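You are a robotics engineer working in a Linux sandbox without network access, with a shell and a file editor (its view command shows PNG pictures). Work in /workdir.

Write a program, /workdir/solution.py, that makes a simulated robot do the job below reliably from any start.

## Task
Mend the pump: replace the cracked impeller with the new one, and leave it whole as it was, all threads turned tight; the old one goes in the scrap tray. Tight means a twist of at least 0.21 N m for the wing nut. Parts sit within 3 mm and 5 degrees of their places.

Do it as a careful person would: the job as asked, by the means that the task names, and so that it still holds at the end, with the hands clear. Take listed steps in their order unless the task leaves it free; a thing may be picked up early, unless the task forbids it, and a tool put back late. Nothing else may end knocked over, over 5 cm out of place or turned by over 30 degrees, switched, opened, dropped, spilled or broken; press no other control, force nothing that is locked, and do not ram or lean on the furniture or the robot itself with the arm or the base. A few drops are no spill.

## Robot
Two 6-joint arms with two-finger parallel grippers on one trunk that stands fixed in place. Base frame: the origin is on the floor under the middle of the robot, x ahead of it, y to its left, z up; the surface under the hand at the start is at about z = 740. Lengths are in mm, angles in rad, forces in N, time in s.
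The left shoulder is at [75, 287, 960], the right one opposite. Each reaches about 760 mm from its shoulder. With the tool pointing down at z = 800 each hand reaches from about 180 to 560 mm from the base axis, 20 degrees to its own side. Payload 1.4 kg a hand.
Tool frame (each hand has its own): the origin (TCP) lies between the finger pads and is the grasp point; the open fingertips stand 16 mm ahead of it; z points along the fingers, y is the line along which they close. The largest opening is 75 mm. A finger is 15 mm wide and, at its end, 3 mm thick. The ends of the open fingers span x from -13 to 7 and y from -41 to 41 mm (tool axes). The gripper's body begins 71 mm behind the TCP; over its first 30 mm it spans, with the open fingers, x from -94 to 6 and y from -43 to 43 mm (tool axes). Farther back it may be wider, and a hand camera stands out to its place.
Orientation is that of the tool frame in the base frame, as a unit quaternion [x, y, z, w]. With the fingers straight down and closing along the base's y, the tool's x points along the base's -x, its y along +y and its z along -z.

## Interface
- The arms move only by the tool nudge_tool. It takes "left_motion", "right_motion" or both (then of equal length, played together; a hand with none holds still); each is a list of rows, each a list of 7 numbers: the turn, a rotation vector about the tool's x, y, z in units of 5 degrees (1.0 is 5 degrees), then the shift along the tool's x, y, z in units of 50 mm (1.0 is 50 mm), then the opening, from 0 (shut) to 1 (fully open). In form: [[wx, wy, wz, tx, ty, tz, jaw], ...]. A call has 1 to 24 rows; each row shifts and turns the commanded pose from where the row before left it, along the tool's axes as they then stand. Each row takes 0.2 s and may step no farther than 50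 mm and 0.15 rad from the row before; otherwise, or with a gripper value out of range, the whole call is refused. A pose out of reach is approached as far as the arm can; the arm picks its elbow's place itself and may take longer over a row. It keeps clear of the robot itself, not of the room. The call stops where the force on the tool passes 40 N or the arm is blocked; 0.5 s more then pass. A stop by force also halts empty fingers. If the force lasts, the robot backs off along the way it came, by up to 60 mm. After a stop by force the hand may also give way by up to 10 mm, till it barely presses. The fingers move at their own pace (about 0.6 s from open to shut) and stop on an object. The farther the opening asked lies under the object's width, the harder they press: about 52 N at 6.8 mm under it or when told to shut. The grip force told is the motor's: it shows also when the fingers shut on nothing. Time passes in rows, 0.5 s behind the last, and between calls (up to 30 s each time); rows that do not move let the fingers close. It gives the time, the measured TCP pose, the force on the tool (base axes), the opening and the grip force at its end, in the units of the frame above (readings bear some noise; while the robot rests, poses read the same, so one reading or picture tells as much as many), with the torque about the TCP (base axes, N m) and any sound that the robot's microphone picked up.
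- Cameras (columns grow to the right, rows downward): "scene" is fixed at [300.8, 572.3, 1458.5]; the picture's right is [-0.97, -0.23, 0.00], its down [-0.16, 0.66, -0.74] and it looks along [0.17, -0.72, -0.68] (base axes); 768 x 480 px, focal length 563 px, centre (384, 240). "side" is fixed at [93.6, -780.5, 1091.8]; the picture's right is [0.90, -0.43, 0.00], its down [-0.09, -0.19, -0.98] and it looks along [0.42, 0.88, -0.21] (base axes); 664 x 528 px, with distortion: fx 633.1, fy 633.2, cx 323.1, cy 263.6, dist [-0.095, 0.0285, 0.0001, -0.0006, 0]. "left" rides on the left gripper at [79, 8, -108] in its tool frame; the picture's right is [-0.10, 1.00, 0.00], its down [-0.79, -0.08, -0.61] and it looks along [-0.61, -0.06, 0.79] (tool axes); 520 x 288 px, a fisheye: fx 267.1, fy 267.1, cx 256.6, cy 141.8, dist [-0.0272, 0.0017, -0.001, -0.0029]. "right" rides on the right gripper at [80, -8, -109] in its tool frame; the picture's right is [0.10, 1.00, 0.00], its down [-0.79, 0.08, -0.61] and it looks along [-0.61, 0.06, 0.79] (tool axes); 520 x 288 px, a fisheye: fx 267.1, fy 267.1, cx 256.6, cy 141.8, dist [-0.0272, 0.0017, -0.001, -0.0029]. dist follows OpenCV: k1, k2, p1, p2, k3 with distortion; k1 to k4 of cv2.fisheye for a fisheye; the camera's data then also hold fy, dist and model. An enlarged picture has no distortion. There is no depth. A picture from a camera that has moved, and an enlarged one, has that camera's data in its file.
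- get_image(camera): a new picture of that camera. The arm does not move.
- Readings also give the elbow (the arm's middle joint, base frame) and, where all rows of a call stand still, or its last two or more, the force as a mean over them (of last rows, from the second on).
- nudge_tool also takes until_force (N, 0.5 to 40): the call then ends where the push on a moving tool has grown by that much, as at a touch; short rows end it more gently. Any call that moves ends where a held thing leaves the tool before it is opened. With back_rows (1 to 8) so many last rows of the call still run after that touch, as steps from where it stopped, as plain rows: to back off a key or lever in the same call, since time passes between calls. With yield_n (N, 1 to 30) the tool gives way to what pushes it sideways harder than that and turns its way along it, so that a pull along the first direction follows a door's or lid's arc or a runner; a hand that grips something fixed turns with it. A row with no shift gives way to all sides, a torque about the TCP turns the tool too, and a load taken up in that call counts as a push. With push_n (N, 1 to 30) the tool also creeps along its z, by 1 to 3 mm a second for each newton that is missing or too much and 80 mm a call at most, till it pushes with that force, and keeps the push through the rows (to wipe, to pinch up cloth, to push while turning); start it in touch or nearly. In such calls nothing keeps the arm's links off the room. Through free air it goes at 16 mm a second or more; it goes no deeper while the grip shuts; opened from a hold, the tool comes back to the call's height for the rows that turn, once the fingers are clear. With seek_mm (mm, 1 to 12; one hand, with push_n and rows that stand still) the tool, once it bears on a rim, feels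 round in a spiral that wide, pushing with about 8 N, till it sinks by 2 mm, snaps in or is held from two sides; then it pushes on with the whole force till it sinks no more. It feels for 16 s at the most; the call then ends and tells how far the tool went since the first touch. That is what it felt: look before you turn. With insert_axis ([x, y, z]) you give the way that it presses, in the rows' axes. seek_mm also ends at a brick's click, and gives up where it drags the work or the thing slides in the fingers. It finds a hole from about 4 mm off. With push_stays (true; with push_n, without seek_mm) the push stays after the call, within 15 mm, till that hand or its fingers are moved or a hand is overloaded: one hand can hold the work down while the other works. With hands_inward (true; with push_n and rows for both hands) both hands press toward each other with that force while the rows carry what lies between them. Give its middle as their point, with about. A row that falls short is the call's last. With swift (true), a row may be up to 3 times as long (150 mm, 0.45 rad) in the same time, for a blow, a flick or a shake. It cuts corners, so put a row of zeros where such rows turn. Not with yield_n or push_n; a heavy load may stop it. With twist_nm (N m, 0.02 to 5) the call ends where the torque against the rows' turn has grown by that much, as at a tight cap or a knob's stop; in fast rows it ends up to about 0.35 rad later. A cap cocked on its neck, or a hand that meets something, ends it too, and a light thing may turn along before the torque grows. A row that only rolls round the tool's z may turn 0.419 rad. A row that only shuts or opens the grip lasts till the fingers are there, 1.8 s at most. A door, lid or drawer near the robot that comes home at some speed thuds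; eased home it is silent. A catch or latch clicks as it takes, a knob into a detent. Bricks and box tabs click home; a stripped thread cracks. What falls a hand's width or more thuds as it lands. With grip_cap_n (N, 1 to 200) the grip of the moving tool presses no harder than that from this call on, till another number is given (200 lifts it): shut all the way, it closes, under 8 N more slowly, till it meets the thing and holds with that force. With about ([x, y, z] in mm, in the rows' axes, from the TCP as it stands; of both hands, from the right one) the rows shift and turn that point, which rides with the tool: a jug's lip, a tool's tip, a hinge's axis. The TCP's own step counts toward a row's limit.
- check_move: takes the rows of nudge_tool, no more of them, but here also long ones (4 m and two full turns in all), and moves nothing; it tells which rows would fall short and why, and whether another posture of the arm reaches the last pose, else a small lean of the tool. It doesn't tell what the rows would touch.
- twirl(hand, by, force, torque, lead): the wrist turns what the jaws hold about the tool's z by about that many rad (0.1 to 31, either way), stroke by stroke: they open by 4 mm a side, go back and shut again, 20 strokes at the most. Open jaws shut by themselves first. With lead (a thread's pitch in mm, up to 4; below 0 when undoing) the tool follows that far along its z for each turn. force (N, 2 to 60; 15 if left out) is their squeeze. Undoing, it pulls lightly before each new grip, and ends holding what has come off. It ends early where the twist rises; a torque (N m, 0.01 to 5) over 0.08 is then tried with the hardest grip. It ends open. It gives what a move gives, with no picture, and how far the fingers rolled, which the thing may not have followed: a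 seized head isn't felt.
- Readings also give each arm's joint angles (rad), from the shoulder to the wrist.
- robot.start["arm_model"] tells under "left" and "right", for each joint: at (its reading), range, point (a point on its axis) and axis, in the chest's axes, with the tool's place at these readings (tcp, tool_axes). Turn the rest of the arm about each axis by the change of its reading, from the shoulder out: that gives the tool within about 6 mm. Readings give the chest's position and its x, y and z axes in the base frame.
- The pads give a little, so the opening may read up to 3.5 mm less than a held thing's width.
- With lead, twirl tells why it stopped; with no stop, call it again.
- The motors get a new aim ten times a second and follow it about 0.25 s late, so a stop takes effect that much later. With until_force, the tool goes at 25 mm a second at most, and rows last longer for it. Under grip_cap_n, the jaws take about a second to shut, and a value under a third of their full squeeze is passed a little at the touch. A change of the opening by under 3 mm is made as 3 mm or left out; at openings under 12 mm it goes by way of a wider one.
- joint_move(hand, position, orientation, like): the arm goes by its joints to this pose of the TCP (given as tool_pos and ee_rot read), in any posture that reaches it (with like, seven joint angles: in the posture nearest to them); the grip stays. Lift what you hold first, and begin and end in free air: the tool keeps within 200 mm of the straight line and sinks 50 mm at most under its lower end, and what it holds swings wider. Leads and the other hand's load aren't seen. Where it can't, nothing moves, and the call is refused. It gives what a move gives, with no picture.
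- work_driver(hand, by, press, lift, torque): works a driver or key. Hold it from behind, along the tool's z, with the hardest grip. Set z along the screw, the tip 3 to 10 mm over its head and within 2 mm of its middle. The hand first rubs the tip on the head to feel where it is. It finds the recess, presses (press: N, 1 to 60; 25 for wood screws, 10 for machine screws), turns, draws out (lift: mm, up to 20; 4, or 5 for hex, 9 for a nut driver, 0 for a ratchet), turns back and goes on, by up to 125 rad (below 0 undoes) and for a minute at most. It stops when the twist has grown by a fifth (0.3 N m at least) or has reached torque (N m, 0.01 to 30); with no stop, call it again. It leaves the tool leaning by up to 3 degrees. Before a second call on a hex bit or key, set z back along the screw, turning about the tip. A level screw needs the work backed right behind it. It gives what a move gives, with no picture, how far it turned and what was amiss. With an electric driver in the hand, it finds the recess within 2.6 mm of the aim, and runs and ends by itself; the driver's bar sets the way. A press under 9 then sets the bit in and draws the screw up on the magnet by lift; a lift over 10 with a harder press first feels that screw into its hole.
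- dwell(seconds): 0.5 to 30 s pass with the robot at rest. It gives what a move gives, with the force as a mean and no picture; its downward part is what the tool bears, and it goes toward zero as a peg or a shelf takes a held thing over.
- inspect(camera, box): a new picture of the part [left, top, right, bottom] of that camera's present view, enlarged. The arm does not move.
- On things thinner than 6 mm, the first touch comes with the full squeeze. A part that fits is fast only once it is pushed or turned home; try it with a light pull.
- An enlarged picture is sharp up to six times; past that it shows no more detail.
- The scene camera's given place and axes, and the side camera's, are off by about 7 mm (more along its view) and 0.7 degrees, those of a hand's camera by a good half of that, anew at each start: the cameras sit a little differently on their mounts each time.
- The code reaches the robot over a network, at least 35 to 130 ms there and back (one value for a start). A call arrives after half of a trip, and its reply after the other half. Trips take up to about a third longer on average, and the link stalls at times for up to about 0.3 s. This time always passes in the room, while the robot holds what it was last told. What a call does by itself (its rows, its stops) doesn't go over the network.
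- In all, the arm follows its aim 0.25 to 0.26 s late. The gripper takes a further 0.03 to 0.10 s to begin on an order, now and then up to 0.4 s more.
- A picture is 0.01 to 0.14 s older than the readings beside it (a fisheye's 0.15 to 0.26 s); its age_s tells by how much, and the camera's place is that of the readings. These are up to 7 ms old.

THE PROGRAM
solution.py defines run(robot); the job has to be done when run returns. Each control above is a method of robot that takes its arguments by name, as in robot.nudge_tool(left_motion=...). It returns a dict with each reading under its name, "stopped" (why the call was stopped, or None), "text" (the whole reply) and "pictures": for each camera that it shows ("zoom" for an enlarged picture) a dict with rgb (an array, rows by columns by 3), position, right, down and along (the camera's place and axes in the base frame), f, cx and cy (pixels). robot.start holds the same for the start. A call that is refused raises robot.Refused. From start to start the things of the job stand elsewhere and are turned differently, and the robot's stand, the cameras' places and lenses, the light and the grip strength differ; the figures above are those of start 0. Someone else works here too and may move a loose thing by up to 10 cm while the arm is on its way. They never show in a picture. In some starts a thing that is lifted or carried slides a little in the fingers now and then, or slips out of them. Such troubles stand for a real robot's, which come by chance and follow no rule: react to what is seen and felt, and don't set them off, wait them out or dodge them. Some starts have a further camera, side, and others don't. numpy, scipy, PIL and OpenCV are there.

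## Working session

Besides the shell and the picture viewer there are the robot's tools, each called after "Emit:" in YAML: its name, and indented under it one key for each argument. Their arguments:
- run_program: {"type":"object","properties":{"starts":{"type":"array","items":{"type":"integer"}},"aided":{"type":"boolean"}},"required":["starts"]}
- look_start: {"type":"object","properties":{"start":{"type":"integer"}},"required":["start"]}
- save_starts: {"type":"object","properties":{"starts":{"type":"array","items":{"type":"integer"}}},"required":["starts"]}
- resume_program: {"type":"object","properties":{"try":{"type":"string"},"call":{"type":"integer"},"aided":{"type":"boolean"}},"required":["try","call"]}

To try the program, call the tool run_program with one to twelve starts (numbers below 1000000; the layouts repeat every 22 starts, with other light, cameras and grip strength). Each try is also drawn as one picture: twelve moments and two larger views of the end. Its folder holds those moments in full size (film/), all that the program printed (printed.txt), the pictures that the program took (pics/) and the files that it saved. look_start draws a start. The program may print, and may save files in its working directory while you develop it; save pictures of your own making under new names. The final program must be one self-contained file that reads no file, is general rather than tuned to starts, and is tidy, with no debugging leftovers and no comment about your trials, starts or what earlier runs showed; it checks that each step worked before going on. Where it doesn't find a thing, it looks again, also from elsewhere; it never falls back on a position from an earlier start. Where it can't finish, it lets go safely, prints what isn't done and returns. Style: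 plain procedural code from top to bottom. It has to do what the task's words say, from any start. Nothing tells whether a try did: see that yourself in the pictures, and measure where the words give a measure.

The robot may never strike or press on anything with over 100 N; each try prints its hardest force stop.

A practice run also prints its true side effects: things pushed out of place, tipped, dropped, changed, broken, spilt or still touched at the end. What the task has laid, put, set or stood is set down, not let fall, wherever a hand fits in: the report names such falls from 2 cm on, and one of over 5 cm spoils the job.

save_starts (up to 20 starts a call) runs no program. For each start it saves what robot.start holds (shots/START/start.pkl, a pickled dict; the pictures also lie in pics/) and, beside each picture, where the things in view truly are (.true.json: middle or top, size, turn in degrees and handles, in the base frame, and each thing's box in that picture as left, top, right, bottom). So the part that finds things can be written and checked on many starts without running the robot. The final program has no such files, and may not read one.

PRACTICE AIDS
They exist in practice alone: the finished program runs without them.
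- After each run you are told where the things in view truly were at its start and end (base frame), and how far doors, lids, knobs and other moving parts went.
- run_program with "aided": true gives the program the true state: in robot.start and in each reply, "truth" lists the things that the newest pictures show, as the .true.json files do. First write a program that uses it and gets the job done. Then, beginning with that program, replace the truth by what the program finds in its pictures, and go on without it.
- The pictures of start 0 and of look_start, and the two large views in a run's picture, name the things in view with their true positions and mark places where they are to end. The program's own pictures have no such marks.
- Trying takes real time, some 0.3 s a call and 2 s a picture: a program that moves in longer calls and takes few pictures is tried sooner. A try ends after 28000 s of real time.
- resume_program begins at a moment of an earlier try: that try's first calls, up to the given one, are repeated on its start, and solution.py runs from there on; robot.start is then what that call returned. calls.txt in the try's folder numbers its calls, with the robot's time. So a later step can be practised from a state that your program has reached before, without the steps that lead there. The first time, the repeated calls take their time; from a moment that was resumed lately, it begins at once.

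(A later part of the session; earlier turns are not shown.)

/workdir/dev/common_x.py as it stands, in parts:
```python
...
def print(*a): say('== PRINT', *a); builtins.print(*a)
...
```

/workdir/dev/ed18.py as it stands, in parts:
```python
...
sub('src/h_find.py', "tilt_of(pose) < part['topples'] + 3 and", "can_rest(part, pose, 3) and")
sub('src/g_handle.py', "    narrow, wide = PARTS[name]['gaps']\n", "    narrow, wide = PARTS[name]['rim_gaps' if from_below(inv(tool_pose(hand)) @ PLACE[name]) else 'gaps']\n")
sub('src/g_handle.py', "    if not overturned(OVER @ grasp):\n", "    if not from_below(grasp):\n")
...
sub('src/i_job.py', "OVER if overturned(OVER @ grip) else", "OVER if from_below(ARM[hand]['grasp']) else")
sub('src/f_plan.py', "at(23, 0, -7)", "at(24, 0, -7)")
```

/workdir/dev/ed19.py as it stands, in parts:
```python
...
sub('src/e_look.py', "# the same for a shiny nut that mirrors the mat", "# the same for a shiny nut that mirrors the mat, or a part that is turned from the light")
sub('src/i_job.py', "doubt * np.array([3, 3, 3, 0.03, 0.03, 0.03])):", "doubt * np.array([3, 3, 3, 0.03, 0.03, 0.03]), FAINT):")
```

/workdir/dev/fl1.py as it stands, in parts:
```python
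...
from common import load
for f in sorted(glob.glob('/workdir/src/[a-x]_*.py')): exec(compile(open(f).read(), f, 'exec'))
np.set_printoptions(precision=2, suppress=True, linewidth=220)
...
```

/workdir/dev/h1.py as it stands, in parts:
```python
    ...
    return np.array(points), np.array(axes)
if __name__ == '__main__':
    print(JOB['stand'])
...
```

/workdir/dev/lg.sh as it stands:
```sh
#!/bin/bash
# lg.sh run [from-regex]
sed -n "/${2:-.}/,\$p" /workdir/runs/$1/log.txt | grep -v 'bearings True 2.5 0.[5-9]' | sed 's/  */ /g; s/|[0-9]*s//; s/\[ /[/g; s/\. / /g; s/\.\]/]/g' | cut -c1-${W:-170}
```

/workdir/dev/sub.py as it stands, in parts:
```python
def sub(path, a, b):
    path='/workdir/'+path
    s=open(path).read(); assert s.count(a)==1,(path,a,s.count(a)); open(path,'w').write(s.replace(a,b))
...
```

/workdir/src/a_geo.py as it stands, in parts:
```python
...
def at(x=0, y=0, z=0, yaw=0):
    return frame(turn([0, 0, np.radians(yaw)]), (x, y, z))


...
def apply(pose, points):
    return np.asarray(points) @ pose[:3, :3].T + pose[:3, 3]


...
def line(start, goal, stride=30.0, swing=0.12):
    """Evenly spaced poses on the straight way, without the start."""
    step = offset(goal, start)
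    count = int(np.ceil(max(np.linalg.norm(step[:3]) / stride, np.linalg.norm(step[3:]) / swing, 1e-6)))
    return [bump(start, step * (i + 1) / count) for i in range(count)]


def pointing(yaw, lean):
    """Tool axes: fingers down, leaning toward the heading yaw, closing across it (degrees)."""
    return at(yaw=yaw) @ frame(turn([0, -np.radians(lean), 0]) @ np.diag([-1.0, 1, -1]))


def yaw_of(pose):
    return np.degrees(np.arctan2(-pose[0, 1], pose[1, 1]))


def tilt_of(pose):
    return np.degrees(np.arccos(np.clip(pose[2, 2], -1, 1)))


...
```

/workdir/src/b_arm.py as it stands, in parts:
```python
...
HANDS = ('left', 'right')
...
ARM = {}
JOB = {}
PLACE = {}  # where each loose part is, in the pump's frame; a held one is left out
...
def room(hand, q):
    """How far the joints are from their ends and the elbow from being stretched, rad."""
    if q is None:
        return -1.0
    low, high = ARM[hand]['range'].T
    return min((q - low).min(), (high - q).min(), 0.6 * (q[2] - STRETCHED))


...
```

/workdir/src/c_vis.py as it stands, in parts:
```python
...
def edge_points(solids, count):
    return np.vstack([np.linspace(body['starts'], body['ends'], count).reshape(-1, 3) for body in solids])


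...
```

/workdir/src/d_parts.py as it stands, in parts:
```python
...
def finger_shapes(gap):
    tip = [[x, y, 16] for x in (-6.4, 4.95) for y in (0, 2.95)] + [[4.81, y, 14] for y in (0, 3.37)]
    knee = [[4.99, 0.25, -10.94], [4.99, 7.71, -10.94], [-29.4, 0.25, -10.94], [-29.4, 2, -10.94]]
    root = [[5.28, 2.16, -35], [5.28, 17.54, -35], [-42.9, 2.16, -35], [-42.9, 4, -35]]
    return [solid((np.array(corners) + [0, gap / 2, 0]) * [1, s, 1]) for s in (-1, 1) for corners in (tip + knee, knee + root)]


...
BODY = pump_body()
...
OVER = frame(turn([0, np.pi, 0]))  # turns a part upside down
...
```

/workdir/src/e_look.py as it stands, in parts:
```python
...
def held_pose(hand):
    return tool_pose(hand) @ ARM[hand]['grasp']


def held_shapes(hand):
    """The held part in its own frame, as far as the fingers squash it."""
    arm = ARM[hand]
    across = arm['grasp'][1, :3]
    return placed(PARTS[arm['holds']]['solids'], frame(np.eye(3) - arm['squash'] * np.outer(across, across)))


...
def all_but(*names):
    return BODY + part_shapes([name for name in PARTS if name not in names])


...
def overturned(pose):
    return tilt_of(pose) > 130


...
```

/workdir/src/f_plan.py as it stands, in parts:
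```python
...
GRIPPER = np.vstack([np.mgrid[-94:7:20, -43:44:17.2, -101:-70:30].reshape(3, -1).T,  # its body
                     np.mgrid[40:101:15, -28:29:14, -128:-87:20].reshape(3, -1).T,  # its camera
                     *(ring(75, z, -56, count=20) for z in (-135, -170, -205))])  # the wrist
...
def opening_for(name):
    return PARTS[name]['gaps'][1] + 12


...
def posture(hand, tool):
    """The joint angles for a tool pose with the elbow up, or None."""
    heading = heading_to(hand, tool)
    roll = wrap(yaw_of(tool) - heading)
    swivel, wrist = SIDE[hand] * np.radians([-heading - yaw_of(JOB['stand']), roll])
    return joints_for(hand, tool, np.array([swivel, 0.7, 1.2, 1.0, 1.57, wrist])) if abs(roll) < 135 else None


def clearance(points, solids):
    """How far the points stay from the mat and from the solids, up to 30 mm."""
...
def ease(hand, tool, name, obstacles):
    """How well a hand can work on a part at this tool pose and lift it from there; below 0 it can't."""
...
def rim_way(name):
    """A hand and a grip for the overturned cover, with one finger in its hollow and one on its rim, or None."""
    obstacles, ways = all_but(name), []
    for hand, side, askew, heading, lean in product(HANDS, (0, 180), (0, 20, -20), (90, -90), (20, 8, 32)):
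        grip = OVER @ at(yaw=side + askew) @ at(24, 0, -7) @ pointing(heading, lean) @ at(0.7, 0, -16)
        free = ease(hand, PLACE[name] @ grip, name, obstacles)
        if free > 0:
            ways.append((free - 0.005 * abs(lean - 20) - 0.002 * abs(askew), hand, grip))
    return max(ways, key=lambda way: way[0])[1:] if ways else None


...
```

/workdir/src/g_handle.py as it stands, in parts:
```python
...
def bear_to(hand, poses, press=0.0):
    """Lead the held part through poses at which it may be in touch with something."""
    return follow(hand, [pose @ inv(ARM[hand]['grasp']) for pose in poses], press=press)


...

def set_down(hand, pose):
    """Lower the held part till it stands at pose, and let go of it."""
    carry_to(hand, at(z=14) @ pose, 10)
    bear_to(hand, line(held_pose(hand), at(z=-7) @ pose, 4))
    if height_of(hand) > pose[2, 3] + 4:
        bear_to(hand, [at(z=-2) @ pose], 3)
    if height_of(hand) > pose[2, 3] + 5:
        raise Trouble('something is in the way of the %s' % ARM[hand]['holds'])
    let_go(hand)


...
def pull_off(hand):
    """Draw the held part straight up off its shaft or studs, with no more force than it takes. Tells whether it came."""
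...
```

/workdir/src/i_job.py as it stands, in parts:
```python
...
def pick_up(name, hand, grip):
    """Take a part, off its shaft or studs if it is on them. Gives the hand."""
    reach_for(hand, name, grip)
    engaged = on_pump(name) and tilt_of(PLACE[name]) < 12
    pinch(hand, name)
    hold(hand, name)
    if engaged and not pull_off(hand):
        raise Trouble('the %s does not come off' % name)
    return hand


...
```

```bash
cd /workdir; W=200 dev/lg.sh 054_start5 '== trial' | head -150; ls runs/054_start5 | head -30
```

```text
#358 == trial left [-99.5 90.2 840 ] yaw 57.4 tilt 0.0
#360 travel left [-119.4 73.1 848.9] yaw -32.3 tilt 19.4 err [-1.4 0.2 0.8] 27.7
#362 checkpoint d362
#362 == PRINT Mishap: staged slip.
#362 == free hands
#367 travel left [-179.7 165.4 965.4] yaw -43.3 tilt 16.0 err [0.6 0.1 0.4] 74.9
#368 bearings True 4 0.61 [1.59 -2.93 -0.15 -0.04 0.18 0.19]
#369 anyhow [-99 79 775] (22.0, '[-100.8 88.3 778.1] yaw -124.1 tilt 4.0')
#369 plausible cover True 1.27
#369 plausible cover True 1.22
#369 plausible cover True 1.22
#369 == comb cover [-99.5 87 775.9] yaw -124.1 tilt 4.0 ('true', (array([-98., 86., 763]), 146.0, 180, [752.0, 775.0]))
#369 == rim left [24 -6.1 -7.8] yaw -90.0 tilt 20.0 [-91.3 109.7 785.4] yaw -34.2 tilt 19.5
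#371 travel left [-93.5 110.2 839.3] yaw -34.5 tilt 19.2 err [-2.2 0.5 -1.1] 44.8
#373 spot cover True 1 0.87 [-101.6 88.6 776.1] yaw -124.3 tilt 2.3 [-2.1 1.6 0.3 -1.9 0.2 -0.2] ('true', (array([-98., 86., 763]), 146.0, 180, [752.0, 775.0]))
#376 spot cover True 1 0.78 [-102.1 89.4 776.1] yaw -124.4 tilt 1.9 [-0.5 0.8 -0 -0.5 -0 -0.1] ('true', (array([-98., 86., 763]), 146.0, 180, [752.0, 775.0]))
#378 close in left [-1.2 -0.7 1.5 -0.4 -0.1 -0.1] [-1.42 0.43 -0.2 ]
#379 pinch cover [-93.5 112.7 783.1] yaw -34.4 tilt 20.2 F [0.13 -0.59 1 ] T [-0.07 0.06 0.02] gap 28.1 49.6
#380 nudge_tool left 15 t 558.2 [322.8, 45.9, 841.4] F [-0.2, -0.3, 0.4] T [0.01, 0.04, 0.0] gap 0.0 38.6 ['stopped in row 5 (left hand): the held thing left the tool; the commanded pose is now the me
#380 !! play the cover slipped out of the fingers
#380 [-88 108.8 838.9] yaw -34.1 tilt 21.9 F [-0.18 -0.31 0.4 ] T [0.01 0.04 0 ] gap 0.0 38.6
#380 == PRINT Mishap: the cover slipped out of the fingers.
#380 == free hands
#386 travel left [-77.5 74.8 967.1] yaw -42.6 tilt 16.5 err [3 -0.2 2.1] 74.9
#387 recognise r 95 [0 0] 0.56 [0.7 -0.4 751 ] yaw 0.3 tilt 0.1
#387 recognise r 95 [-60 -53] 0.56 [1 -0.6 750.8] yaw 0.2 tilt 0.2
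#388 bearings True 8 0.74 [0.2 -0.05 0.8 -0.24 -0.15 0.19]
#390 travel left [-79.3 73.9 966.7] yaw -43.1 tilt 16.2 err [1.2 -1.1 1.7] 74.9
#391 bearings True 4 0.57 [-0.74 -1.12 -0.67 0.05 -0.13 0.09]
#393 travel left [-103 238.4 966.5] yaw -21.4 tilt 15.8 err [-0.6 -1.8 1.5] 74.9
#394 bearings True 4 0.52 [1.93 -1.4 -1.67 0.05 -0.08 0.11]
#396 travel left [-148.4 285.3 963.9] yaw -15.4 tilt 3.1 err [0.8 0 -1.1] 74.9
#397 bearings False 4 0.42 [-1.47 -0.39 -0.66 0.3 0.07 -0.14]
#399 travel left [-173.9 423.7 993.1] yaw 2.8 tilt 0.4 err [1.1 -2.1 3.1] 74.9
#401 travel right [-89 -65.6 964.4] yaw 36.7 tilt 15.6 err [-0.8 0.1 -0.6] 74.9
#402 recognise r 95 [0 0] 0.69 [1.1 0.9 751.1] yaw 0.3 tilt 0.2
#402 recognise r 95 [-7 -11] 0.7 [1.2 1.2 750.6] yaw 0.4 tilt 0.1
#403 bearings True 8 0.73 [-0.13 0.45 0.4 0.01 0.03 0.12]
#405 travel right [-88.5 -65 965.5] yaw 36.7 tilt 16.1 err [-0.3 0.7 0.5] 74.9
#406 bearings True 4 0.67 [0.73 0.68 -2.19 0.36 -0.15 0.3 ]
#408 travel right [-107.6 -217.6 963.4] yaw 9.1 tilt 16.0 err [1.1 -0.5 -1.6] 74.9
#409 bearings True 4 0.58 [0.94 0.32 -1.52 0.35 -0.35 -0.13]
#411 travel right [-111.2 -281.3 964.1] yaw -7.2 tilt 3.4 err [1.3 0.9 -0.9] 74.9
#412 bearings True 4 0.6 [-0.82 0.28 0.52 -0.27 -0.04 -0.15]
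#412 == survey [('tray', '[70.4 -231.7 752 ] yaw -0.0 tilt 0.0', ('true', (array([70., -230., 764]), -90.0, 0, [752.0, 777.0]))), ('new impeller', '[-19.9 204 752 ] yaw -17.8 tilt 0.0', ('true', (arra
#412 checkpoint s412
#414 travel left [-177.9 161.8 962.7] yaw -43.4 tilt 15.5 err [-1.6 0.8 -2.3] 74.9
#415 bearings True 4 0.55 [-0.21 -2.62 -0.99 0.49 0.04 -0.05]
#416 anyhow [-91 85 775] (22.0, '[-91.4 93.7 776 ] yaw -118.2 tilt 2.6')
#416 plausible cover True 1.25
#416 plausible cover True 1.26
#416 plausible cover True 1.25
#416 plausible cover True 1.22
#416 == comb cover [-91.2 93.5 775.6] yaw -118.2 tilt 2.6 ('true', (array([-90., 93., 763]), 151.0, 180, [752.0, 775.0]))
#416 == rim left [24 -6.1 -7.8] yaw -90.0 tilt 20.0 [-85.4 117.2 784.4] yaw -28.2 tilt 20.2
#418 travel left [-85.6 116.8 838.6] yaw -28.5 tilt 19.9 err [-0.1 -0.4 -0.8] 44.8
#420 spot cover True 1 0.87 [-90.8 93.1 774 ] yaw -118.4 tilt 1.8 [0.4 -0.4 -1.6 -1.4 -0.3 -0.2] ('true', (array([-90., 93., 763]), 151.0, 180, [752.0, 775.0]))
#423 spot cover True 1 0.73 [-91.8 94.5 775.6] yaw -118.2 tilt 1.6 [-1 1.4 1.6 0.2 0.3 0.1] ('true', (array([-90., 93., 763]), 151.0, 180, [752.0, 775.0]))
#425 close in left [0.4 0 -1.2 -0.1 0.2 -0.2] [1.48 -1.63 -0.5 ]
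#426 pinch cover [-87 118.5 785.2] yaw -28.0 tilt 20.6 F [1.6 -1.82 1.2 ] T [0.06 0.06 0.01] gap 27.7 50.2
#428 travel left [6.1 235.7 980 ] yaw 2.7 tilt 10.2 err [1.1 0.9 -0 ] 27.7
#431 travel right [18.8 -104.9 982 ] yaw 3.2 tilt 9.8 err [-3.6 -0.2 2 ] 44.8
#434 spot cover True 1 0.6 [65.9 74.8 1004.3] yaw -91.9 tilt 89.3 [1.1 -2.2 -3.2 -0.6 2.3 -0.7] ('true', (array([68., 64., 1003]), 178.0, 89, [961.0, 1045.0]))
#437 spot cover True 1 0.66 [66.3 75 1004.6] yaw -92.1 tilt 88.7 [0.4 0.2 0.2 -0.7 -0 -0.1] ('true', (array([67., 64., 1003]), 178.0, 89, [961.0, 1045.0]))
#440 bearings False 2.5 0.0 [0 0 0 0 0 0]
#440 spot cover True 1 0.64 [66.4 75 1004.1] yaw -91.7 tilt 88.4 [0.2 -0 -0.5 -0.3 -0.5 0.4] ('true', (array([67., 64., 1003]), 178.0, 89, [960.0, 1045.0]))
#441 close in right [0.3 0.3 1.3 -0.1 -0.2 -0.2] [0.24 -0.79 -2 ]
#442 pinch cover [62.3 52.7 1004.2] yaw -65.0 tilt 87.9 F [-0.61 0.17 1 ] T [0.14 -0 0 ] gap 30.0 49.9
#447 travel left [-173.3 425.3 990.3] yaw 2.8 tilt 0.5 err [1.7 -0.6 0.3] 44.8
#447 == withdrawn left [-173.3 425.3 990.3] yaw 2.8 tilt 0.5 F [1.69 0.29 -0.3 ] T [0.01 -0.04 0 ] gap 44.8 0.0
#449 == withdrawn right [22.8 -103.8 984 ] yaw 3.0 tilt 11.1 F [0.14 -0.79 -0.3 ] T [0.03 0.04 0.01] gap 30.0 50.0
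#449 == handed over right [24.7 -103.6 961.4] yaw -86.9 tilt 3.8
#449 parking (None,) [-75 -315 752.1] yaw -102.9 tilt 0.0
#451 travel right [-80.5 -314.2 805.1] yaw -13.1 tilt 14.8 err [-2.2 -0 0.5] 30.0
#453 examine True 0.0 30.0 1 0.74 [-77.4 -315.7 781.5] yaw -103.5 tilt 0.5 [-0.4 0.4 -0.6 0 0.2 -0.4] ('true', (array([-75., -313., 791]), 167.0, 0, [779.0, 803.0]))
#453 parking (None,) [-75 -315 752.1] yaw -103.3 tilt 0.0
#454 carry err [-2.2 1.5 0.2] trim [2.9 -1.4 0.9]
#455 bear 0 [-77.5 -314.5 753.7] yaw -103.4 tilt 0.4 F [-4 2 9] 30.0
#458 let go [-78.2 -314.2 816.8] yaw -13.1 tilt 15.5 F [0.03 -0.6 1.1 ] T [0.03 0.06 -0.02] gap 44.8 0.1
#460 spot cover True 1 0.71 [-76.8 -314.3 753.9] yaw -103.5 tilt 0.5 [0.9 -0.2 -0.1 -0.2 0 -0.1] ('true', (array([-74., -311., 763]), 167.0, 0, [752.0, 775.0]))
#460 == done step cover t None
#460 checkpoint 460
#460 == recovered [-76.8 -314.3 753.9] yaw -103.5 tilt 0.5 ('true', (array([-74., -311., 763]), 167.0, 0, [752.0, 775.0]))
#462 travel right [-77.1 -313.4 832.3] yaw -13.5 tilt 15.1 err [3.1 0.1 1.1] 44.8
#464 spot cover True 1 0.71 [-76.4 -314 754 ] yaw -103.5 tilt 0.4 [0.5 0.3 0.1 -0.1 -0.1 0.1] ('true', (array([-74., -311., 763]), 167.0, 0, [752.0, 775.0]))
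#467 spot cover True 1 0.72 [-77.2 -314.1 754 ] yaw -103.5 tilt 0.5 [-0.8 -0.1 0.1 -0.2 0 -0 ] ('true', (array([-74., -311., 763]), 167.0, 0, [752.0, 775.0]))
#469 close in right [-0.2 0.8 -0.1 -0.1 -0.1 0.3] [0.1 -0.09 1.4 ]
#470 pinch cover [-80.4 -313.7 776.5] yaw -13.7 tilt 14.6 F [-0.01 0.2 -0.1 ] T [0.02 0.07 0 ] gap 30.0 49.9
#472 travel right [23.8 -107.2 982.5] yaw 2.9 tilt 10.5 err [1.4 -2.5 2.5] 30.0
#475 travel left [2.5 235.6 980.8] yaw 2.6 tilt 9.4 err [-2.6 0.8 0.8] 44.8
#478 spot cover True 1 0.81 [59.2 71.9 984.7] yaw -88.2 tilt 88.5 [-1.6 2.7 1.3 -0.8 -0.1 -0.4] ('true', (array([63., 57., 981]), -178.0, 89, [942.0, 1021.0]))
#481 spot cover True 1 0.76 [60.8 70.8 984.2] yaw -87.7 tilt 88.3 [1.6 -1.1 -0.5 -0.2 0.2 0.5] ('true', (array([63., 57., 981]), -178.0, 89, [942.0, 1021.0]))
#484 spot cover True 1 0.71 [60.5 71.2 984.5] yaw -88.0 tilt 89.0 [-0.3 0.4 0.3 0.7 -0.2 -0.3] ('true', (array([63., 57., 981]), -178.0, 89, [942.0, 1021.0]))
#485 close in left [-0.2 0.5 -0.6 0.3 -0.4 0.1] [-1.93 0.6 1 ]
#486 pinch cover [54.6 78.6 1008.6] yaw 140.5 tilt 89.2 F [-1.46 1.13 0.1 ] T [0.19 -0.01 0.01] gap 28.1 49.8
#491 travel right [-136.1 -313.8 990.3] yaw 3.0 tilt 0.5 err [1.1 -0.6 0.3] 45.2
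#491 == withdrawn right [-136.1 -313.8 990.3] yaw 3.0 tilt 0.5 F [-0.09 -0.1 -0.3 ] T [-0.04 -0 0.02] gap 45.2 0.1
#493 == withdrawn left [5.2 234.6 983.2] yaw 3.0 tilt 10.6 F [-0.02 0.3 0.1 ] T [-0.12 0 -0.01] gap 27.4 49.9
#493 == trial left [-96.3 15 890 ] yaw 153.5 tilt 0.0
#495 travel left [-116.6 33.4 898.2] yaw -116.1 tilt 19.3 err [-1.3 2.3 1.1] 27.4
#496 nudge_tool left 4 t 736.6 [291.0, -33.2, 900.1] F [1.3, -1.1, -0.9] T [0.08, 0.05, 0.07] gap 45.6 0.1 ['heard: thud']
#497 checkpoint d497
#497 == PRINT Mishap: staged slip.
#497 == free hands
#499 travel left [-174.4 423.7 989.2] yaw 2.7 tilt 0.3 err [0.5 -2.1 -0.8] 45.6
#501 travel right [-172.7 -66.1 964.5] yaw 48.3 tilt 15.4 err [-1.7 -1.3 -0.5] 74.9
#502 bearings True 4 0.57 [1.19 1.53 -1.58 0.32 -0.65 0.15]
#503 anyhow [-95 -6 775] (15.8, '[-82.3 6.1 776.4] yaw 158.9 tilt 0.7')
#503 plausible cover True 1.16
#503 plausible cover True 1.17
#503 == comb cover [-81.6 6.9 775.2] yaw 158.9 tilt 0.7 ('true', (array([-81., 7., 763]), 69.0, 180, [752.0, 775.0]))
#503 == rim right [-24 6.1 -7.8] yaw 90.0 tilt 20.0 [-106.2 9.9 782.9] yaw 68.9 tilt 19.3
#505 travel right [-107.3 10.2 837.8] yaw 68.8 tilt 19.3 err [-1.1 0.4 -0.2] 44.8
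#507 spot cover True 1 0.79 [-81.6 6.6 775 ] yaw 159.3 tilt 0.3 [0 -0.3 -0.2 0.4 -0.2 0.4] ('true', (array([-81., 7., 763]), 69.0, 180, [752.0, 775.0]))
#510 spot cover True 1 0.79 [-81.6 6.8 774.5] yaw 159.3 tilt 0.2 [-0.1 0.2 -0.5 0.1 0.2 0 ] ('true', (array([-81., 7., 763]), 69.0, 180, [752.0, 775.0]))
#516 close in right [2.2 1.1 1 0.2 -0.5 -0 ] [-1.62 -1.68 2.2 ]
#517 pinch cover [-106.8 9.1 782.5] yaw 69.3 tilt 19.8 F [-3.53 -1.38 3.1 ] T [0.03 -0.1 -0.03] gap 28.1 50.5
#518 nudge_tool right 20 t 775.0 [313.0, -31.5, 871.7] F [0.8, 0.8, -2.7] T [0.1, -0.01, 0.0] gap 0.0 33.9 ['stopped in row 5 (right hand): the held thing left the tool; the commanded pose is now the 
#518 !! play the cover slipped out of the fingers
#518 [-97.1 18.7 873.6] yaw 69.4 tilt 22.8 F [0.76 0.84 -2.7 ] T [0.1 -0 0 ] gap 0.0 33.9
#518 == PRINT Mishap: the cover slipped out of the fingers.
#518 == free hands
#524 travel right [-134.4 -310.2 993.5] yaw 3.0 tilt 0.8 err [2.8 3 3.5] 44.8
#526 travel left [-80.3 72.8 963.9] yaw -43.0 tilt 16.1 err [0.2 -2.2 -1.1] 74.9
#527 recognise r 95 [0 0] 0.5 [0.4 0.2 751.4] yaw 0.4 tilt 0.4
#527 recognise r 95 [42 -1] 0.53 [1.1 -0.2 750.8] yaw 0.5 tilt 0.5
#528 bearings True 8 0.65 [0.29 0.21 0.67 -0.1 -0.13 0.08]
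#530 travel left [-82 73.1 964.4] yaw -43.1 tilt 15.8 err [-1.5 -1.9 -0.6] 74.9
#531 bearings True 4 0.51 [-0.5 -0.27 -1.59 0.31 -0.29 0.12]
#533 travel left [-103.4 240.9 963.9] yaw -21.4 tilt 15.9 err [-1 0.7 -1.1] 74.9
#534 bearings True 4 0.58 [0.81 -0.39 -0.76 -0.54 0.11 -0.07]
#536 travel left [-148.1 283.7 965.2] yaw -15.3 tilt 3.2 err [1.1 -1.5 0.2] 74.9
#537 bearings False 4 0.43 [-0.2 -0.38 -0.72 0.32 0.19 0.2 ]
#539 travel left [-173.4 426.2 988.9] yaw 2.9 tilt 0.3 err [1.5 0.3 -1.1] 74.9
#541 travel right [-88.4 -66 965 ] yaw 36.6 tilt 15.9 err [-0.2 -0.4 -0 ] 74.9
#542 recognise r 95 [0 0] 0.63 [1.9 1.1 750.4] yaw 0.2 tilt 0.6
#542 recognise r 95 [-17 -6] 0.63 [1.8 -0.2 749.7] yaw 0.3 tilt 0.4
#542 recognise r 95 [75 -214] 0.23 [106.5 -236.7 755.4] yaw 89.8 tilt 0.6
#542 recognise r 95 [-49 179] 0.21 [-82.6 216.8 752.7] yaw 90.0 tilt 0.8
#543 bearings True 8 0.75 [0.41 -0.18 0.33 0.12 0.14 0.02]
#545 travel right [-87.9 -64.6 965.1] yaw 36.7 tilt 16.3 err [0.3 1 0.1] 74.9
#546 bearings True 4 0.7 [1.22 0.2 -2.41 -0.44 -0.03 -0.18]
#548 travel right [-106.9 -215.9 964.2] yaw 8.8 tilt 16.2 err [1.8 1.2 -0.8] 74.9
#549 bearings True 4 0.56 [-0.11 0.06 0.54 -0.45 0.3 0.01]
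#551 travel right [-111.5 -281.3 964.9] yaw -7.2 tilt 3.4 err [0.9 0.9 -0.1] 74.9
#552 bearings True 4 0.55 [-0.67 0.07 1.03 -0.75 0.42 0.13]
#552 == survey [('tray', '[70.4 -231.7 752 ] yaw -0.0 tilt 0.0', ('true', (array([70., -230., 764]), -90.0, 0, [752.0, 777.0]))), ('new impeller', '[-19.9 204 752 ] yaw -17.8 tilt 0.0', ('true', (arra
#552 checkpoint s552
#554 travel right [-149.3 -61.6 966.2] yaw 45.1 tilt 15.8 err [-0.1 -0.4 1.2] 74.9
#555 bearings True 4 0.62 [0.86 0.69 -1.47 0.06 -0.83 0.27]
bare412.png
bare53.png
bare552.png
bare601.png
calls.txt
cp_165.pkl
cp_280.pkl
cp_306.pkl
cp_325.pkl
cp_460.pkl
cp_654.pkl
cp_743.pkl
cp_d317.pkl
cp_d362.pkl
cp_d497.pkl
cp_d691.pkl
cp_s412.pkl
cp_s53.pkl
cp_s552.pkl
cp_s601.pkl
film
film.png
k
log.txt
pics
printed.txt
solution.py
```

```bash
cd /workdir; ls runs/054_start1 runs/054_start3 | grep cp_; W=200 dev/lg.sh 054_start1 '== trial' | grep -n '==' | head -40; W=200 dev/lg.sh 054_start3 '== trial' | grep -n '==' | head -40; grep -n 'def restore' -A28 dev/*.py | head -60; cat dev/sub.py
```

```text
cp_164.pkl
cp_273.pkl
cp_300.pkl
cp_387.pkl
cp_d337.pkl
cp_d424.pkl
cp_s457.pkl
cp_s489.pkl
cp_s50.pkl
cp_s523.pkl
cp_s555.pkl
cp_164.pkl
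cp_269.pkl
cp_294.pkl
cp_d335.pkl
cp_s371.pkl
cp_s405.pkl
cp_s439.pkl
cp_s473.pkl
cp_s52.pkl
1:#333 == trial right [-57.6 -121.9 890 ] yaw 38.2 tilt 0.0
5:#337 == PRINT Mishap: staged slip.
6:#337 == free hands
14:#341 == comb cover [-55.9 -120 775.2] yaw 37.7 tilt 0.7 ('true', (array([-55., -120., 763]), -53.0, 180, [752.0, 775.0]))
15:#341 == rim left [24 6.1 -7.8] yaw 90.0 tilt 20.0 [-78.6 -129.8 783.2] yaw -52.3 tilt 19.4
30:#374 == withdrawn left [-151.7 317.2 992.1] yaw 1.1 tilt 0.4 F [1.2 0.22 0.2 ] T [-0.01 -0.03 -0.02] gap 44.7 0.1
31:#376 == withdrawn right [27.6 -221.8 982.5] yaw 1.0 tilt 10.5 F [-0.99 -0.92 -3.6 ] T [0.07 0.01 0.02] gap 29.9 55.8
32:#376 == handed over right [29.3 -221.7 959.6] yaw 90.7 tilt 4.6
41:#387 == done step cover t None
43:#387 == recovered [-76.6 -330.8 753.3] yaw 95.5 tilt 0.4 ('true', (array([-76., -328., 763]), 5.0, 0, [752.0, 775.0]))
57:#418 == withdrawn right [-139.2 -423.3 989.6] yaw 1.1 tilt 0.4 F [1 -0.28 -0.4 ] T [-0.01 -0.03 -0.02] gap 45.1 0.1
58:#420 == withdrawn left [21.1 117.6 983.3] yaw 1.0 tilt 10.5 F [-2.82 0.96 -0.1 ] T [-0.11 -0 -0.02] gap 27.9 55.6
59:#420 == trial left [-10 127.9 840 ] yaw 124.6 tilt 0.0
62:#424 == PRINT Mishap: staged slip.
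63:#424 == free hands
70:#431 == comb cover [-3.4 114.5 778 ] yaw -60.6 tilt 18.3 ('true', (array([-4., 116., 767]), 31.0, 162, [739.0, 795.0]))
71:#431 == rim None None None
72:#431 == PRINT Mishap: the cover is out of reach.
73:#431 == free hands
95:#457 == survey [('tray', '[71.3 -236.1 752 ] yaw -0.8 tilt 0.0', ('true', (array([70., -230., 764]), -90.0, 0, [752.0, 777.0]))), ('new impeller', '[-16.9 162 752 ] yaw 44.4 tilt 0.0', ('true', (array
105:#463 == comb cover [-3.4 114.4 778 ] yaw -60.2 tilt 18.6 ('true', (array([-4., 116., 767]), 31.0, 162, [739.0, 795.0]))
106:#463 == rim None None None
107:#463 == PRINT Mishap: the cover is out of reach.
108:#463 == free hands
130:#489 == survey [('tray', '[71.3 -236.1 752 ] yaw -0.8 tilt 0.0', ('true', (array([70., -230., 764]), -90.0, 0, [752.0, 777.0]))), ('new impeller', '[-16.9 162 752 ] yaw 44.4 tilt 0.0', ('true', (array
144:#497 == comb cover [-8.8 116.9 785 ] yaw 118.5 tilt 18.8 ('true', (array([-4., 116., 767]), 31.0, 162, [739.0, 795.0]))
145:#497 == rim None None None
146:#497 == PRINT Mishap: the cover is out of reach.
147:#497 == free hands
170:#523 == survey [('tray', '[71.3 -236.1 752 ] yaw -0.8 tilt 0.0', ('true', (array([70., -230., 764]), -90.0, 0, [752.0, 777.0]))), ('new impeller', '[-16.9 162 752 ] yaw 44.4 tilt 0.0', ('true', (array
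178:#529 == comb cover [-4 114.7 778 ] yaw -58.5 tilt 18.5 ('true', (array([-4., 116., 767]), 31.0, 162, [739.0, 795.0]))
179:#529 == rim None None None
180:#529 == PRINT Mishap: the cover is out of reach.
181:#529 == free hands
203:#555 == survey [('tray', '[71.3 -236.1 752 ] yaw -0.8 tilt 0.0', ('true', (array([70., -230., 764]), -90.0, 0, [752.0, 777.0]))), ('new impeller', '[-16.9 162 752 ] yaw 44.4 tilt 0.0', ('true', (array
214:#563 == comb cover [-3.5 114.7 778 ] yaw 119.1 tilt 18.8 ('true', (array([-4., 116., 767]), 31.0, 162, [739.0, 795.0]))
215:#563 == rim None None None
216:#563 == PRINT Mishap: the cover is out of reach.
1:#331 == trial left [-79.6 19.4 890 ] yaw 168.0 tilt 0.0
4:#335 == PRINT Mishap: staged slip.
5:#335 == free hands
12:#341 == comb cover [-75.7 -0.3 790.2] yaw -10.5 tilt 84.5 ('true', (array([-64., -3., 789]), 81.0, 95, [725.0, 853.0]))
14:#341 == rescue cover None None None
15:#341 == PRINT Mishap: the cover is out of reach.
16:#341 == free hands
40:#371 == survey [('tray', '[68.7 -230.9 752 ] yaw 0.8 tilt 0.0', ('true', (array([70., -230., 764]), -90.0, 0, [752.0, 777.0]))), ('new impeller', '[-46.5 182.8 752 ] yaw 24.3 tilt 0.0', ('true', (arra
46:#375 == comb cover [-75.7 -0.4 790.2] yaw -9.9 tilt 84.7 ('true', (array([-64., -3., 789]), 81.0, 95, [725.0, 853.0]))
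48:#375 == rescue cover None None None
49:#375 == PRINT Mishap: the cover is out of reach.
50:#375 == free hands
74:#405 == survey [('tray', '[68.7 -230.9 752 ] yaw 0.8 tilt 0.0', ('true', (array([70., -230., 764]), -90.0, 0, [752.0, 777.0]))), ('new impeller', '[-46.5 182.8 752 ] yaw 24.3 tilt 0.0', ('true', (arra
81:#409 == comb cover [-75.8 -0.4 790.2] yaw -9.9 tilt 84.7 ('true', (array([-64., -3., 789]), 81.0, 95, [725.0, 853.0]))
83:#409 == rescue cover None None None
84:#409 == PRINT Mishap: the cover is out of reach.
85:#409 == free hands
109:#439 == survey [('tray', '[68.7 -230.9 752 ] yaw 0.8 tilt 0.0', ('true', (array([70., -230., 764]), -90.0, 0, [752.0, 777.0]))), ('new impeller', '[-46.5 182.8 752 ] yaw 24.3 tilt 0.0', ('true', (arra
117:#443 == comb cover [-76.1 -0.8 790.1] yaw 171.2 tilt 85.2 ('true', (array([-64., -3., 789]), 81.0, 95, [725.0, 853.0]))
119:#443 == rescue cover None None None
120:#443 == PRINT Mishap: the cover is out of reach.
121:#443 == free hands
145:#473 == survey [('tray', '[68.7 -230.9 752 ] yaw 0.8 tilt 0.0', ('true', (array([70., -230., 764]), -90.0, 0, [752.0, 777.0]))), ('new impeller', '[-46.5 182.8 752 ] yaw 24.3 tilt 0.0', ('true', (arra
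152:#477 == comb cover [-76.1 -0.3 790.2] yaw -9.7 tilt 84.8 ('true', (array([-64., -3., 789]), 81.0, 95, [725.0, 853.0]))
154:#477 == rescue cover None None None
155:#477 == PRINT Mishap: the cover is out of reach.
dev/harness.py:41:def restore(robot, path):
dev/harness.py-42-    st = pickle.load(open('/workdir/runs/' + path, 'rb'))
dev/harness.py-43-    ARM.update(st['ARM']); JOB.update(st['JOB']); PLACE.update(st['PLACE']); DEV['n'] = st['n']
dev/harness.py-44-    for h in HANDS: ARM[h].setdefault('load', 0.0); ARM[h].setdefault('trim', np.zeros(6))
dev/harness.py-45-    spy = Spy(robot); spy.start = st['start']; JOB['robot'] = spy; return spy
dev/harness.py-46-def truths(*names):
dev/harness.py-47-    return [(t['name'], t.get('centre'), {a: b for a, b in t.items() if a not in ('name', 'centre', 'box', 'box_px')}) for t in DEV.get('last', []) if any(n in t['name'] for n in names)]
dev/harness.py-48-def state(hand, tag=''):
dev/harness.py-49-    a = ARM[hand]; say(tag, desc(tool_pose(hand)), 'F', a['force'], 'T', a['torque'], 'gap', a['gap'], a['grip'])
def sub(path, a, b):
    path='/workdir/'+path
    s=open(path).read(); assert s.count(a)==1,(path,a,s.count(a)); open(path,'w').write(s.replace(a,b))
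def subdef(path, name, text):
    import re
    path='/workdir/'+path
    s=open(path).read(); m=re.search(r'^def '+name+r'\(.*?(?=^\S|\Z)',s,re.S|re.M); assert m,(path,name)
    tail=s[m.end():]; open(path,'w').write(s[:m.start()]+text.strip('\n')+('\n\n\n' if tail else '\n')+tail if text else s[:m.start()]+tail)
```

```bash
cd /workdir; cat > dev/w1.py <<'EOF'
import pickle, glob, sys
src=''.join(open(f).read() for f in sorted(glob.glob('/workdir/src/[a-x]_*.py')))
exec(src)
np.set_printoptions(precision=1, suppress=True)
def load(p):
    st=pickle.load(open('/workdir/runs/'+p,'rb')); ARM.update(st['ARM']); JOB.update(st['JOB']); PLACE.clear(); PLACE.update(st['PLACE'])
if __name__=='__main__':
  for p in ('054_start1/cp_s489.pkl','054_start3/cp_s405.pkl'):
    load(p)
    for k,v in PLACE.items(): print(k, v[:3,3], yaw_of(v), tilt_of(v), v[:3,2].round(2))
    print(JOB['stand'][:3,3])
    name='cover'
    if overturned(PLACE[name]):
        obstacles=all_but(name)
        for hand, side, askew, heading, lean in product(HANDS, (0, 180), (0, 20, -20, 40,-40), (90, -90), (20, 8, 32,-4,44,-16)):
            grip = OVER @ at(yaw=side + askew) @ at(24, 0, -7) @ pointing(heading, lean) @ at(0.7, 0, -16)
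            tool=PLACE[name]@grip
            free = ease(hand, tool, name, obstacles)
            if room(hand, posture(hand, tool))>0.06:
                fingers = apply(tool, edge_points(finger_shapes(opening_for(name)), 4))
                print(hand, side, askew, heading, lean, round(free,3), 'f', round(clearance(fingers,obstacles),1), 'fv', round(clearance(np.vstack([fingers + [0, 0, rise] for rise in (0, 20, 40)]),obstacles),1), 'g', round(clearance(apply(tool,GRIPPER),obstacles),1))
EOF
python3 dev/w1.py | sort -k6 -n -r | head -50; ls runs/054_start1/k | tail -5; ls runs/054_start1/film runs/054_start3/film
```

```text
old impeller [  0.   0. 802.] -0.0 0.0 [0. 0. 1.]
old impeller [  0.   0. 802.] -0.0 0.0 [0. 0. 1.]
right nut [ -75.9 -166.3  752.7] 32.03054338410264 0.12304871004911867 [ 0. -0.  1.]
right nut [ -74.8 -149.6  752.7] 11.011887466325375 0.174285688130153 [-0. -0.  1.]
left nut [-90.5 121.1 753.7] 154.43230251553365 0.0973181443334267 [-0. -0.  1.]
cover [-75.7  -0.4 790.2] -9.894804903439452 95.32854960379224 [ 1.  -0.1 -0.1]
left nut [-106.5   58.8  752.2] 45.33477827569504 0.4004167865194465 [0. 0. 1.]
left 180 40 -90 -16 0.152 f 7.3 fv 7.3 g 23.1
left 180 40 90 32 0.132 f 12.0 fv 12.0 g 23.4
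left 180 40 90 44 0.096 f 10.1 fv 10.1 g 30
right 180 -40 -90 44 0.087 f -0.5 fv -0.5 g 24.5
left 180 -40 -90 44 0.087 f -0.5 fv -0.5 g 24.5
left 180 20 -90 -4 0.035 f 4.2 fv 4.2 g 15.7
left 0 40 90 -16 0.027 f 7.2 fv 7.2 g 22.2
left 0 40 -90 32 0.007 f 8.1 fv 8.1 g 22.3
tray [  71.3 -236.1  752. ] -0.780365430550288 0.0 [0. 0. 1.]
tray [  68.7 -230.9  752. ] 0.7657951323591815 0.0 [0. 0. 1.]
new impeller [-46.5 182.8 752. ] 24.324048680636537 0.0 [0. 0. 1.]
new impeller [-16.9 162.  752. ] 44.35504327831876 0.0 [0. 0. 1.]
cover [ -3.4 114.4 778. ] -60.22103825026271 161.43562941636802 [-0.1  0.3 -0.9]
[406.6  51.2   0. ]
[ 405.3 -107.8    0. ]
left 180 20 -90 -16 -0.008 f 3.1 fv 3.1 g 23.6
left 180 40 -90 -4 -0.012 f 10.8 fv 10.8 g 12.9
left 0 40 -90 20 -0.012 f 9.2 fv 9.2 g 12.9
left 180 -40 -90 32 -0.013 f 1.5 fv 1.5 g 12.8
left 0 40 -90 44 -0.025 f 7.0 fv 7.0 g 30
left 180 -40 -90 20 -0.038 f 2.3 fv 2.3 g 11.3
left 180 40 90 20 -0.04 f 9.9 fv 9.9 g 11.2
left 180 -40 -90 8 -0.04 f 3.4 fv 3.4 g 11.2
left 180 -20 -90 -4 -0.065 f -7.1 fv -7.1 g 13.0
left 0 40 -90 -16 -0.084 f 1.6 fv 1.6 g -17.2
left 0 20 90 -4 -0.086 f -2.4 fv -2.4 g 2.1
right 180 0 -90 44 -0.092 f -1.3 fv -1.3 g 8.1
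left 180 20 90 20 -0.092 f 3.5 fv 3.5 g 8.1
left 180 0 -90 44 -0.092 f -1.3 fv -1.3 g 8.1
left 180 20 -90 8 -0.109 f 5.2 fv 5.2 g 7.1
left 180 20 90 32 -0.119 f 3.3 fv 3.3 g 20.0
left 180 40 -90 32 -0.12 f 14.7 fv 4.4 g -9.2
left 180 -40 -90 -4 -0.128 f 3.6 fv 3.6 g 11.3
right 180 0 -90 20 -0.133 f -2.7 fv -2.7 g 5.6
left 180 0 -90 20 -0.133 f -2.7 fv -2.7 g 5.6
left 0 40 90 20 -0.134 f 5.6 fv 5.6 g -16.6
left 180 0 90 -16 -0.14 f -2.8 fv -2.8 g 5.8
left 0 20 -90 20 -0.144 f -2.0 fv -2.0 g 8.3
right 180 0 -90 32 -0.151 f -2.1 fv -2.1 g 4.5
left 180 0 -90 32 -0.151 f -2.1 fv -2.1 g 4.5
left 180 20 90 8 -0.154 f 3.8 fv 3.8 g 4.4
left 0 0 90 -4 -0.162 f -4.4 fv -4.4 g 11.9
left 180 0 -90 8 -0.169 f -3.1 fv -3.1 g 5.5
0555_w.pkl
0560_w.pkl
0561_z.pkl
0562_z.pkl
0563_z.pkl
runs/054_start1/film:
00_0s.png
01_39s.png
02_79s.png
03_114s.png
04_165s.png
05_231s.png
06_286s.png
07_398s.png
08_558s.png
09_692s.png
10_817s.png
11_908s.png

runs/054_start3/film:
00_0s.png
01_35s.png
02_59s.png
03_99s.png
04_150s.png
05_186s.png
06_264s.png
07_332s.png
08_459s.png
09_650s.png
10_727s.png
11_810s.png
```

```bash
cd /workdir; cat > dev/ed20.py <<'EOF'
from sub import *
sub('src/f_plan.py', "(0, 180), (0, 20, -20), (90, -90), (20, 8, 32)):", "(0, 180), range(-40, 41, 20), (90, -90), (20, 8, 32, 44)):")
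sub('src/g_handle.py', '''def set_down(hand, pose):''', '''def draw_out(hand):
    """Bring the held part out from under the pump's housing, pipes and lugs, if it reaches under them."""
    pose = held_pose(hand)
    points = apply(pose, edge_points(held_shapes(hand), 6))
    outward = np.r_[pose[:2, 3] / np.linalg.norm(pose[:2, 3]), 0]
    for out in range(0, 70, 8):
        if all(clearance(points + out * outward + [0, 0, rise], BODY) > 4 for rise in range(28, 100, 8)):
            break
    if out:
        lifted = at(z=14) @ pose
        bear_to(hand, line(pose, lifted, 5) + line(lifted, at(*out * outward) @ lifted, 8))


def set_down(hand, pose):''')
sub('src/i_job.py', '''    if engaged and not pull_off(hand):
        raise''', '''    if not engaged:
        draw_out(hand)
    elif not pull_off(hand):
        raise''')
EOF
cd dev && python3 ed20.py && cd .. && cat dev/p0.py dev/x_short.py | head -80; sed -n 1,40p dev/harness.py; W=200 dev/lg.sh 054_start14 '== trial' | grep -n -B3 'slipped out of the fingers$' | head -20;  W=200 dev/lg.sh 054_start21 '== trial' | grep -n -B12 '!! play' | head -30; ls runs/054_start14 runs/054_start21 | grep cp_d
```

```text
spied('rim_way', lambda r, n: say('== rim', r and r[0], r and desc(r[1]), r and desc(PLACE[n] @ r[1])))
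spied('withdraw', lambda r, h: state(h, '== withdrawn ' + h))
spied('close_in', lambda r, h, g: say('close in', h, deg(offset(g, tool_pose(h))).round(1), ARM[h]['force']))
spied('hand_over', lambda r, h: say('== handed over', r, desc(held_pose(r))))
class Abort(Exception): pass
_fh = free_hands
def free_hands():
    DEV['mishaps'] = DEV.get('mishaps', 0) + 1
    if DEV['mishaps'] == 8: raise Abort()
    _fh()
_find = find
def find(name):
    try: _find(name)
    except Trouble as e:
        if 'nowhere' in str(e): say('== PRINT', e); raise Abort()
        raise
_run = run
def run(robot):
    try: _run(robot)
    except Abort: say('== aborted')

# ======== dev harness
import pickle, os, sys, time, builtins
np.set_printoptions(precision=2, suppress=True, linewidth=220)
DEV = dict(n=0, log=[], out=None, truth={}, t0=time.time())
def say(*a):
    if DEV['out'] is None: DEV['out'] = open('log.txt', 'w')
    builtins.print(f"#{DEV['n']}|{time.time()-DEV['t0']:.0f}s", *[round(float(x), 2) if isinstance(x, (float, np.floating)) else x for x in a], file=DEV['out'], flush=True)
def deg(x): return np.r_[x[:3], np.degrees(x[3:])]
def desc(T):
    return f"{T[:3,3].round(1)} yaw {yaw_of(T):.1f} tilt {min(tilt_of(T),180-tilt_of(T)):.1f}"
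def take_truth(r):
    for t in r.get('truth') or []:
        if 'centre' in t or 'name' in t:
            key = t['name']
            DEV['truth'].setdefault(key, [])
    if r.get('truth'):
        DEV['last'] = r['truth']
class Spy:
    def __init__(self, robot):
        self.robot = robot; self.start = robot.start; self.Refused = robot.Refused; take_truth(robot.start)
    def __getattr__(self, name):
        def call(**k):
            r = getattr(self.robot, name)(**k); DEV['n'] += 1; DEV['reply'] = r; take_truth(r)
            if name not in ('get_image', 'inspect', 'check_move'):
                hs = [h for h in HANDS if h + '_motion' in k] or [k.get('hand', 'right')]; h = hs[0]
                extra = [l for l in r['text'].split('\n') if l and not l.startswith(('time:', 'left_', 'right_', 'chest', 'left joints', 'right joints', 'stops so far'))]
                if DEV.get('verbose') or extra:
                    say('  ', name, h, len(k.get(h + '_motion', [])), {a: b for a, b in k.items() if 'motion' not in a} or '', 't', r['time'], r[h + '_tool_pos'], 'F', r[h + '_contact_force'], 'T', r[h + '_wrist_torque'], 'gap', r[h + '_finger_gap'], r[h + '_grip_force'], [e[:150] for e in extra] or '')
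            return r
        return call
def keep(picture, tag=''):
    os.makedirs('k', exist_ok=True)
    p = {a: b for a, b in picture.items() if a != 'maps' and not isinstance(a, tuple)}
    p['rgb'] = cv2.imencode('.png', p['rgb'])[1]
    p.update(tag=tag, truth=DEV.get('last'), mount=ARM[p['of']]['mount'] if p.get('of') in ARM else None, place=dict(PLACE), stand=JOB['stand'], holds=ARM[p['of']]['holds'] if p.get('of') in ARM else None, grasp=ARM[p['of']].get('grasp') if p.get('of') in ARM else None)
    pickle.dump(p, open(f"k/{DEV['n']:04d}_{tag}.pkl", 'wb')); return picture
def checkpoint(name):
    st = dict(ARM=ARM, JOB={a: b for a, b in JOB.items() if a != 'robot'}, PLACE=PLACE, n=DEV['n'], start={a: b for a, b in JOB['robot'].start.items()})
    pickle.dump(st, open(f'cp_{name}.pkl', 'wb')); say('checkpoint', name)
191-#647 close in left [0.4 0.1 -5.6 0.4 0.8 0.1] [-23.13 7.52 21.9 ]
192-#648 pinch cover [-29.8 93.4 823.5] yaw -50.9 tilt 55.3 F [-20.05 4.81 18.7 ] T [-0.01 0.37 -0.17] gap 25.0 51.8
193-#649 nudge_tool left 20 t 1038.7 [481.3, 186.1, 877.1] F [0.3, 0.0, -0.5] T [-0.02, 0.0, 0.03] gap 0.0 32.4 ['stopped in row 3 (left hand): the held thing left the tool; the commanded pose is now the 
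194:#649 !! play the cover slipped out of the fingers
13-#344 anyhow [-38 -14 854] (6.5, '[-85.7 -1.2 770.4] yaw 163.1 tilt 1.6')
14-#345 anyhow [71 -255 779] (0.8, '[27.1 -257.5 725.9] yaw 7.1 tilt 46.8')
15-#346 anyhow [-107 166 775] (0.9, '[-109.4 233.4 850.9] yaw 13.9 tilt 30.7')
16-#347 anyhow [-110 341 775] (2.4, '[-114 338.8 785.9] yaw -126.7 tilt 30.2')
17-#347 == comb cover [-86.3 -1.6 775.2] yaw -17.6 tilt 1.1 ('true', (array([-85., -2., 763]), 73.0, 180, [752.0, 775.0]))
18-#347 == rim right [24 -6.1 -7.8] yaw -90.0 tilt 20.0 [-111 -0 783.2] yaw 72.4 tilt 18.9
19-#349 travel right [-111.8 0.5 838.6] yaw 72.6 tilt 19.0 err [-0.8 0.6 0.4] 45.1
20-#351 spot cover True 1 0.81 [-85.6 -2.2 774.3] yaw -17.0 tilt 0.4 [0.7 -0.6 -1 1.2 0.1 0.5] ('true', (array([-85., -2., 763]), 73.0, 180, [752.0, 775.0]))
21-#354 spot cover True 1 0.77 [-85.7 -2.6 774.3] yaw -17.0 tilt 0.3 [-0.1 -0.4 -0 -0.3 -0.1 0.1] ('true', (array([-85., -2., 763]), 73.0, 180, [752.0, 775.0]))
22-#356 close in right [1.2 -0.2 1.1 0.1 -0.3 -0.2] [-0.21 -0.7 -0.4 ]
23-#357 pinch cover [-111.2 -1.3 781.2] yaw 73.1 tilt 19.5 F [-1.5 0.03 0.9 ] T [-0.03 -0.05 -0.01] gap 28.3 54.0
24-#358 nudge_tool right 20 t 583.9 [350.6, -87.6, 883.3] F [-0.1, -0.1, -2.0] T [0.06, -0.05, -0.01] gap 0.0 42.0 ['stopped in row 6 (right hand): the held thing left the tool; the commanded pose is now
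25:#358 !! play the cover slipped out of the fingers
cp_d361.pkl
cp_d446.pkl
cp_d541.pkl
cp_d630.pkl
cp_d337.pkl
cp_d480.pkl
cp_d572.pkl
cp_d663.pkl
```

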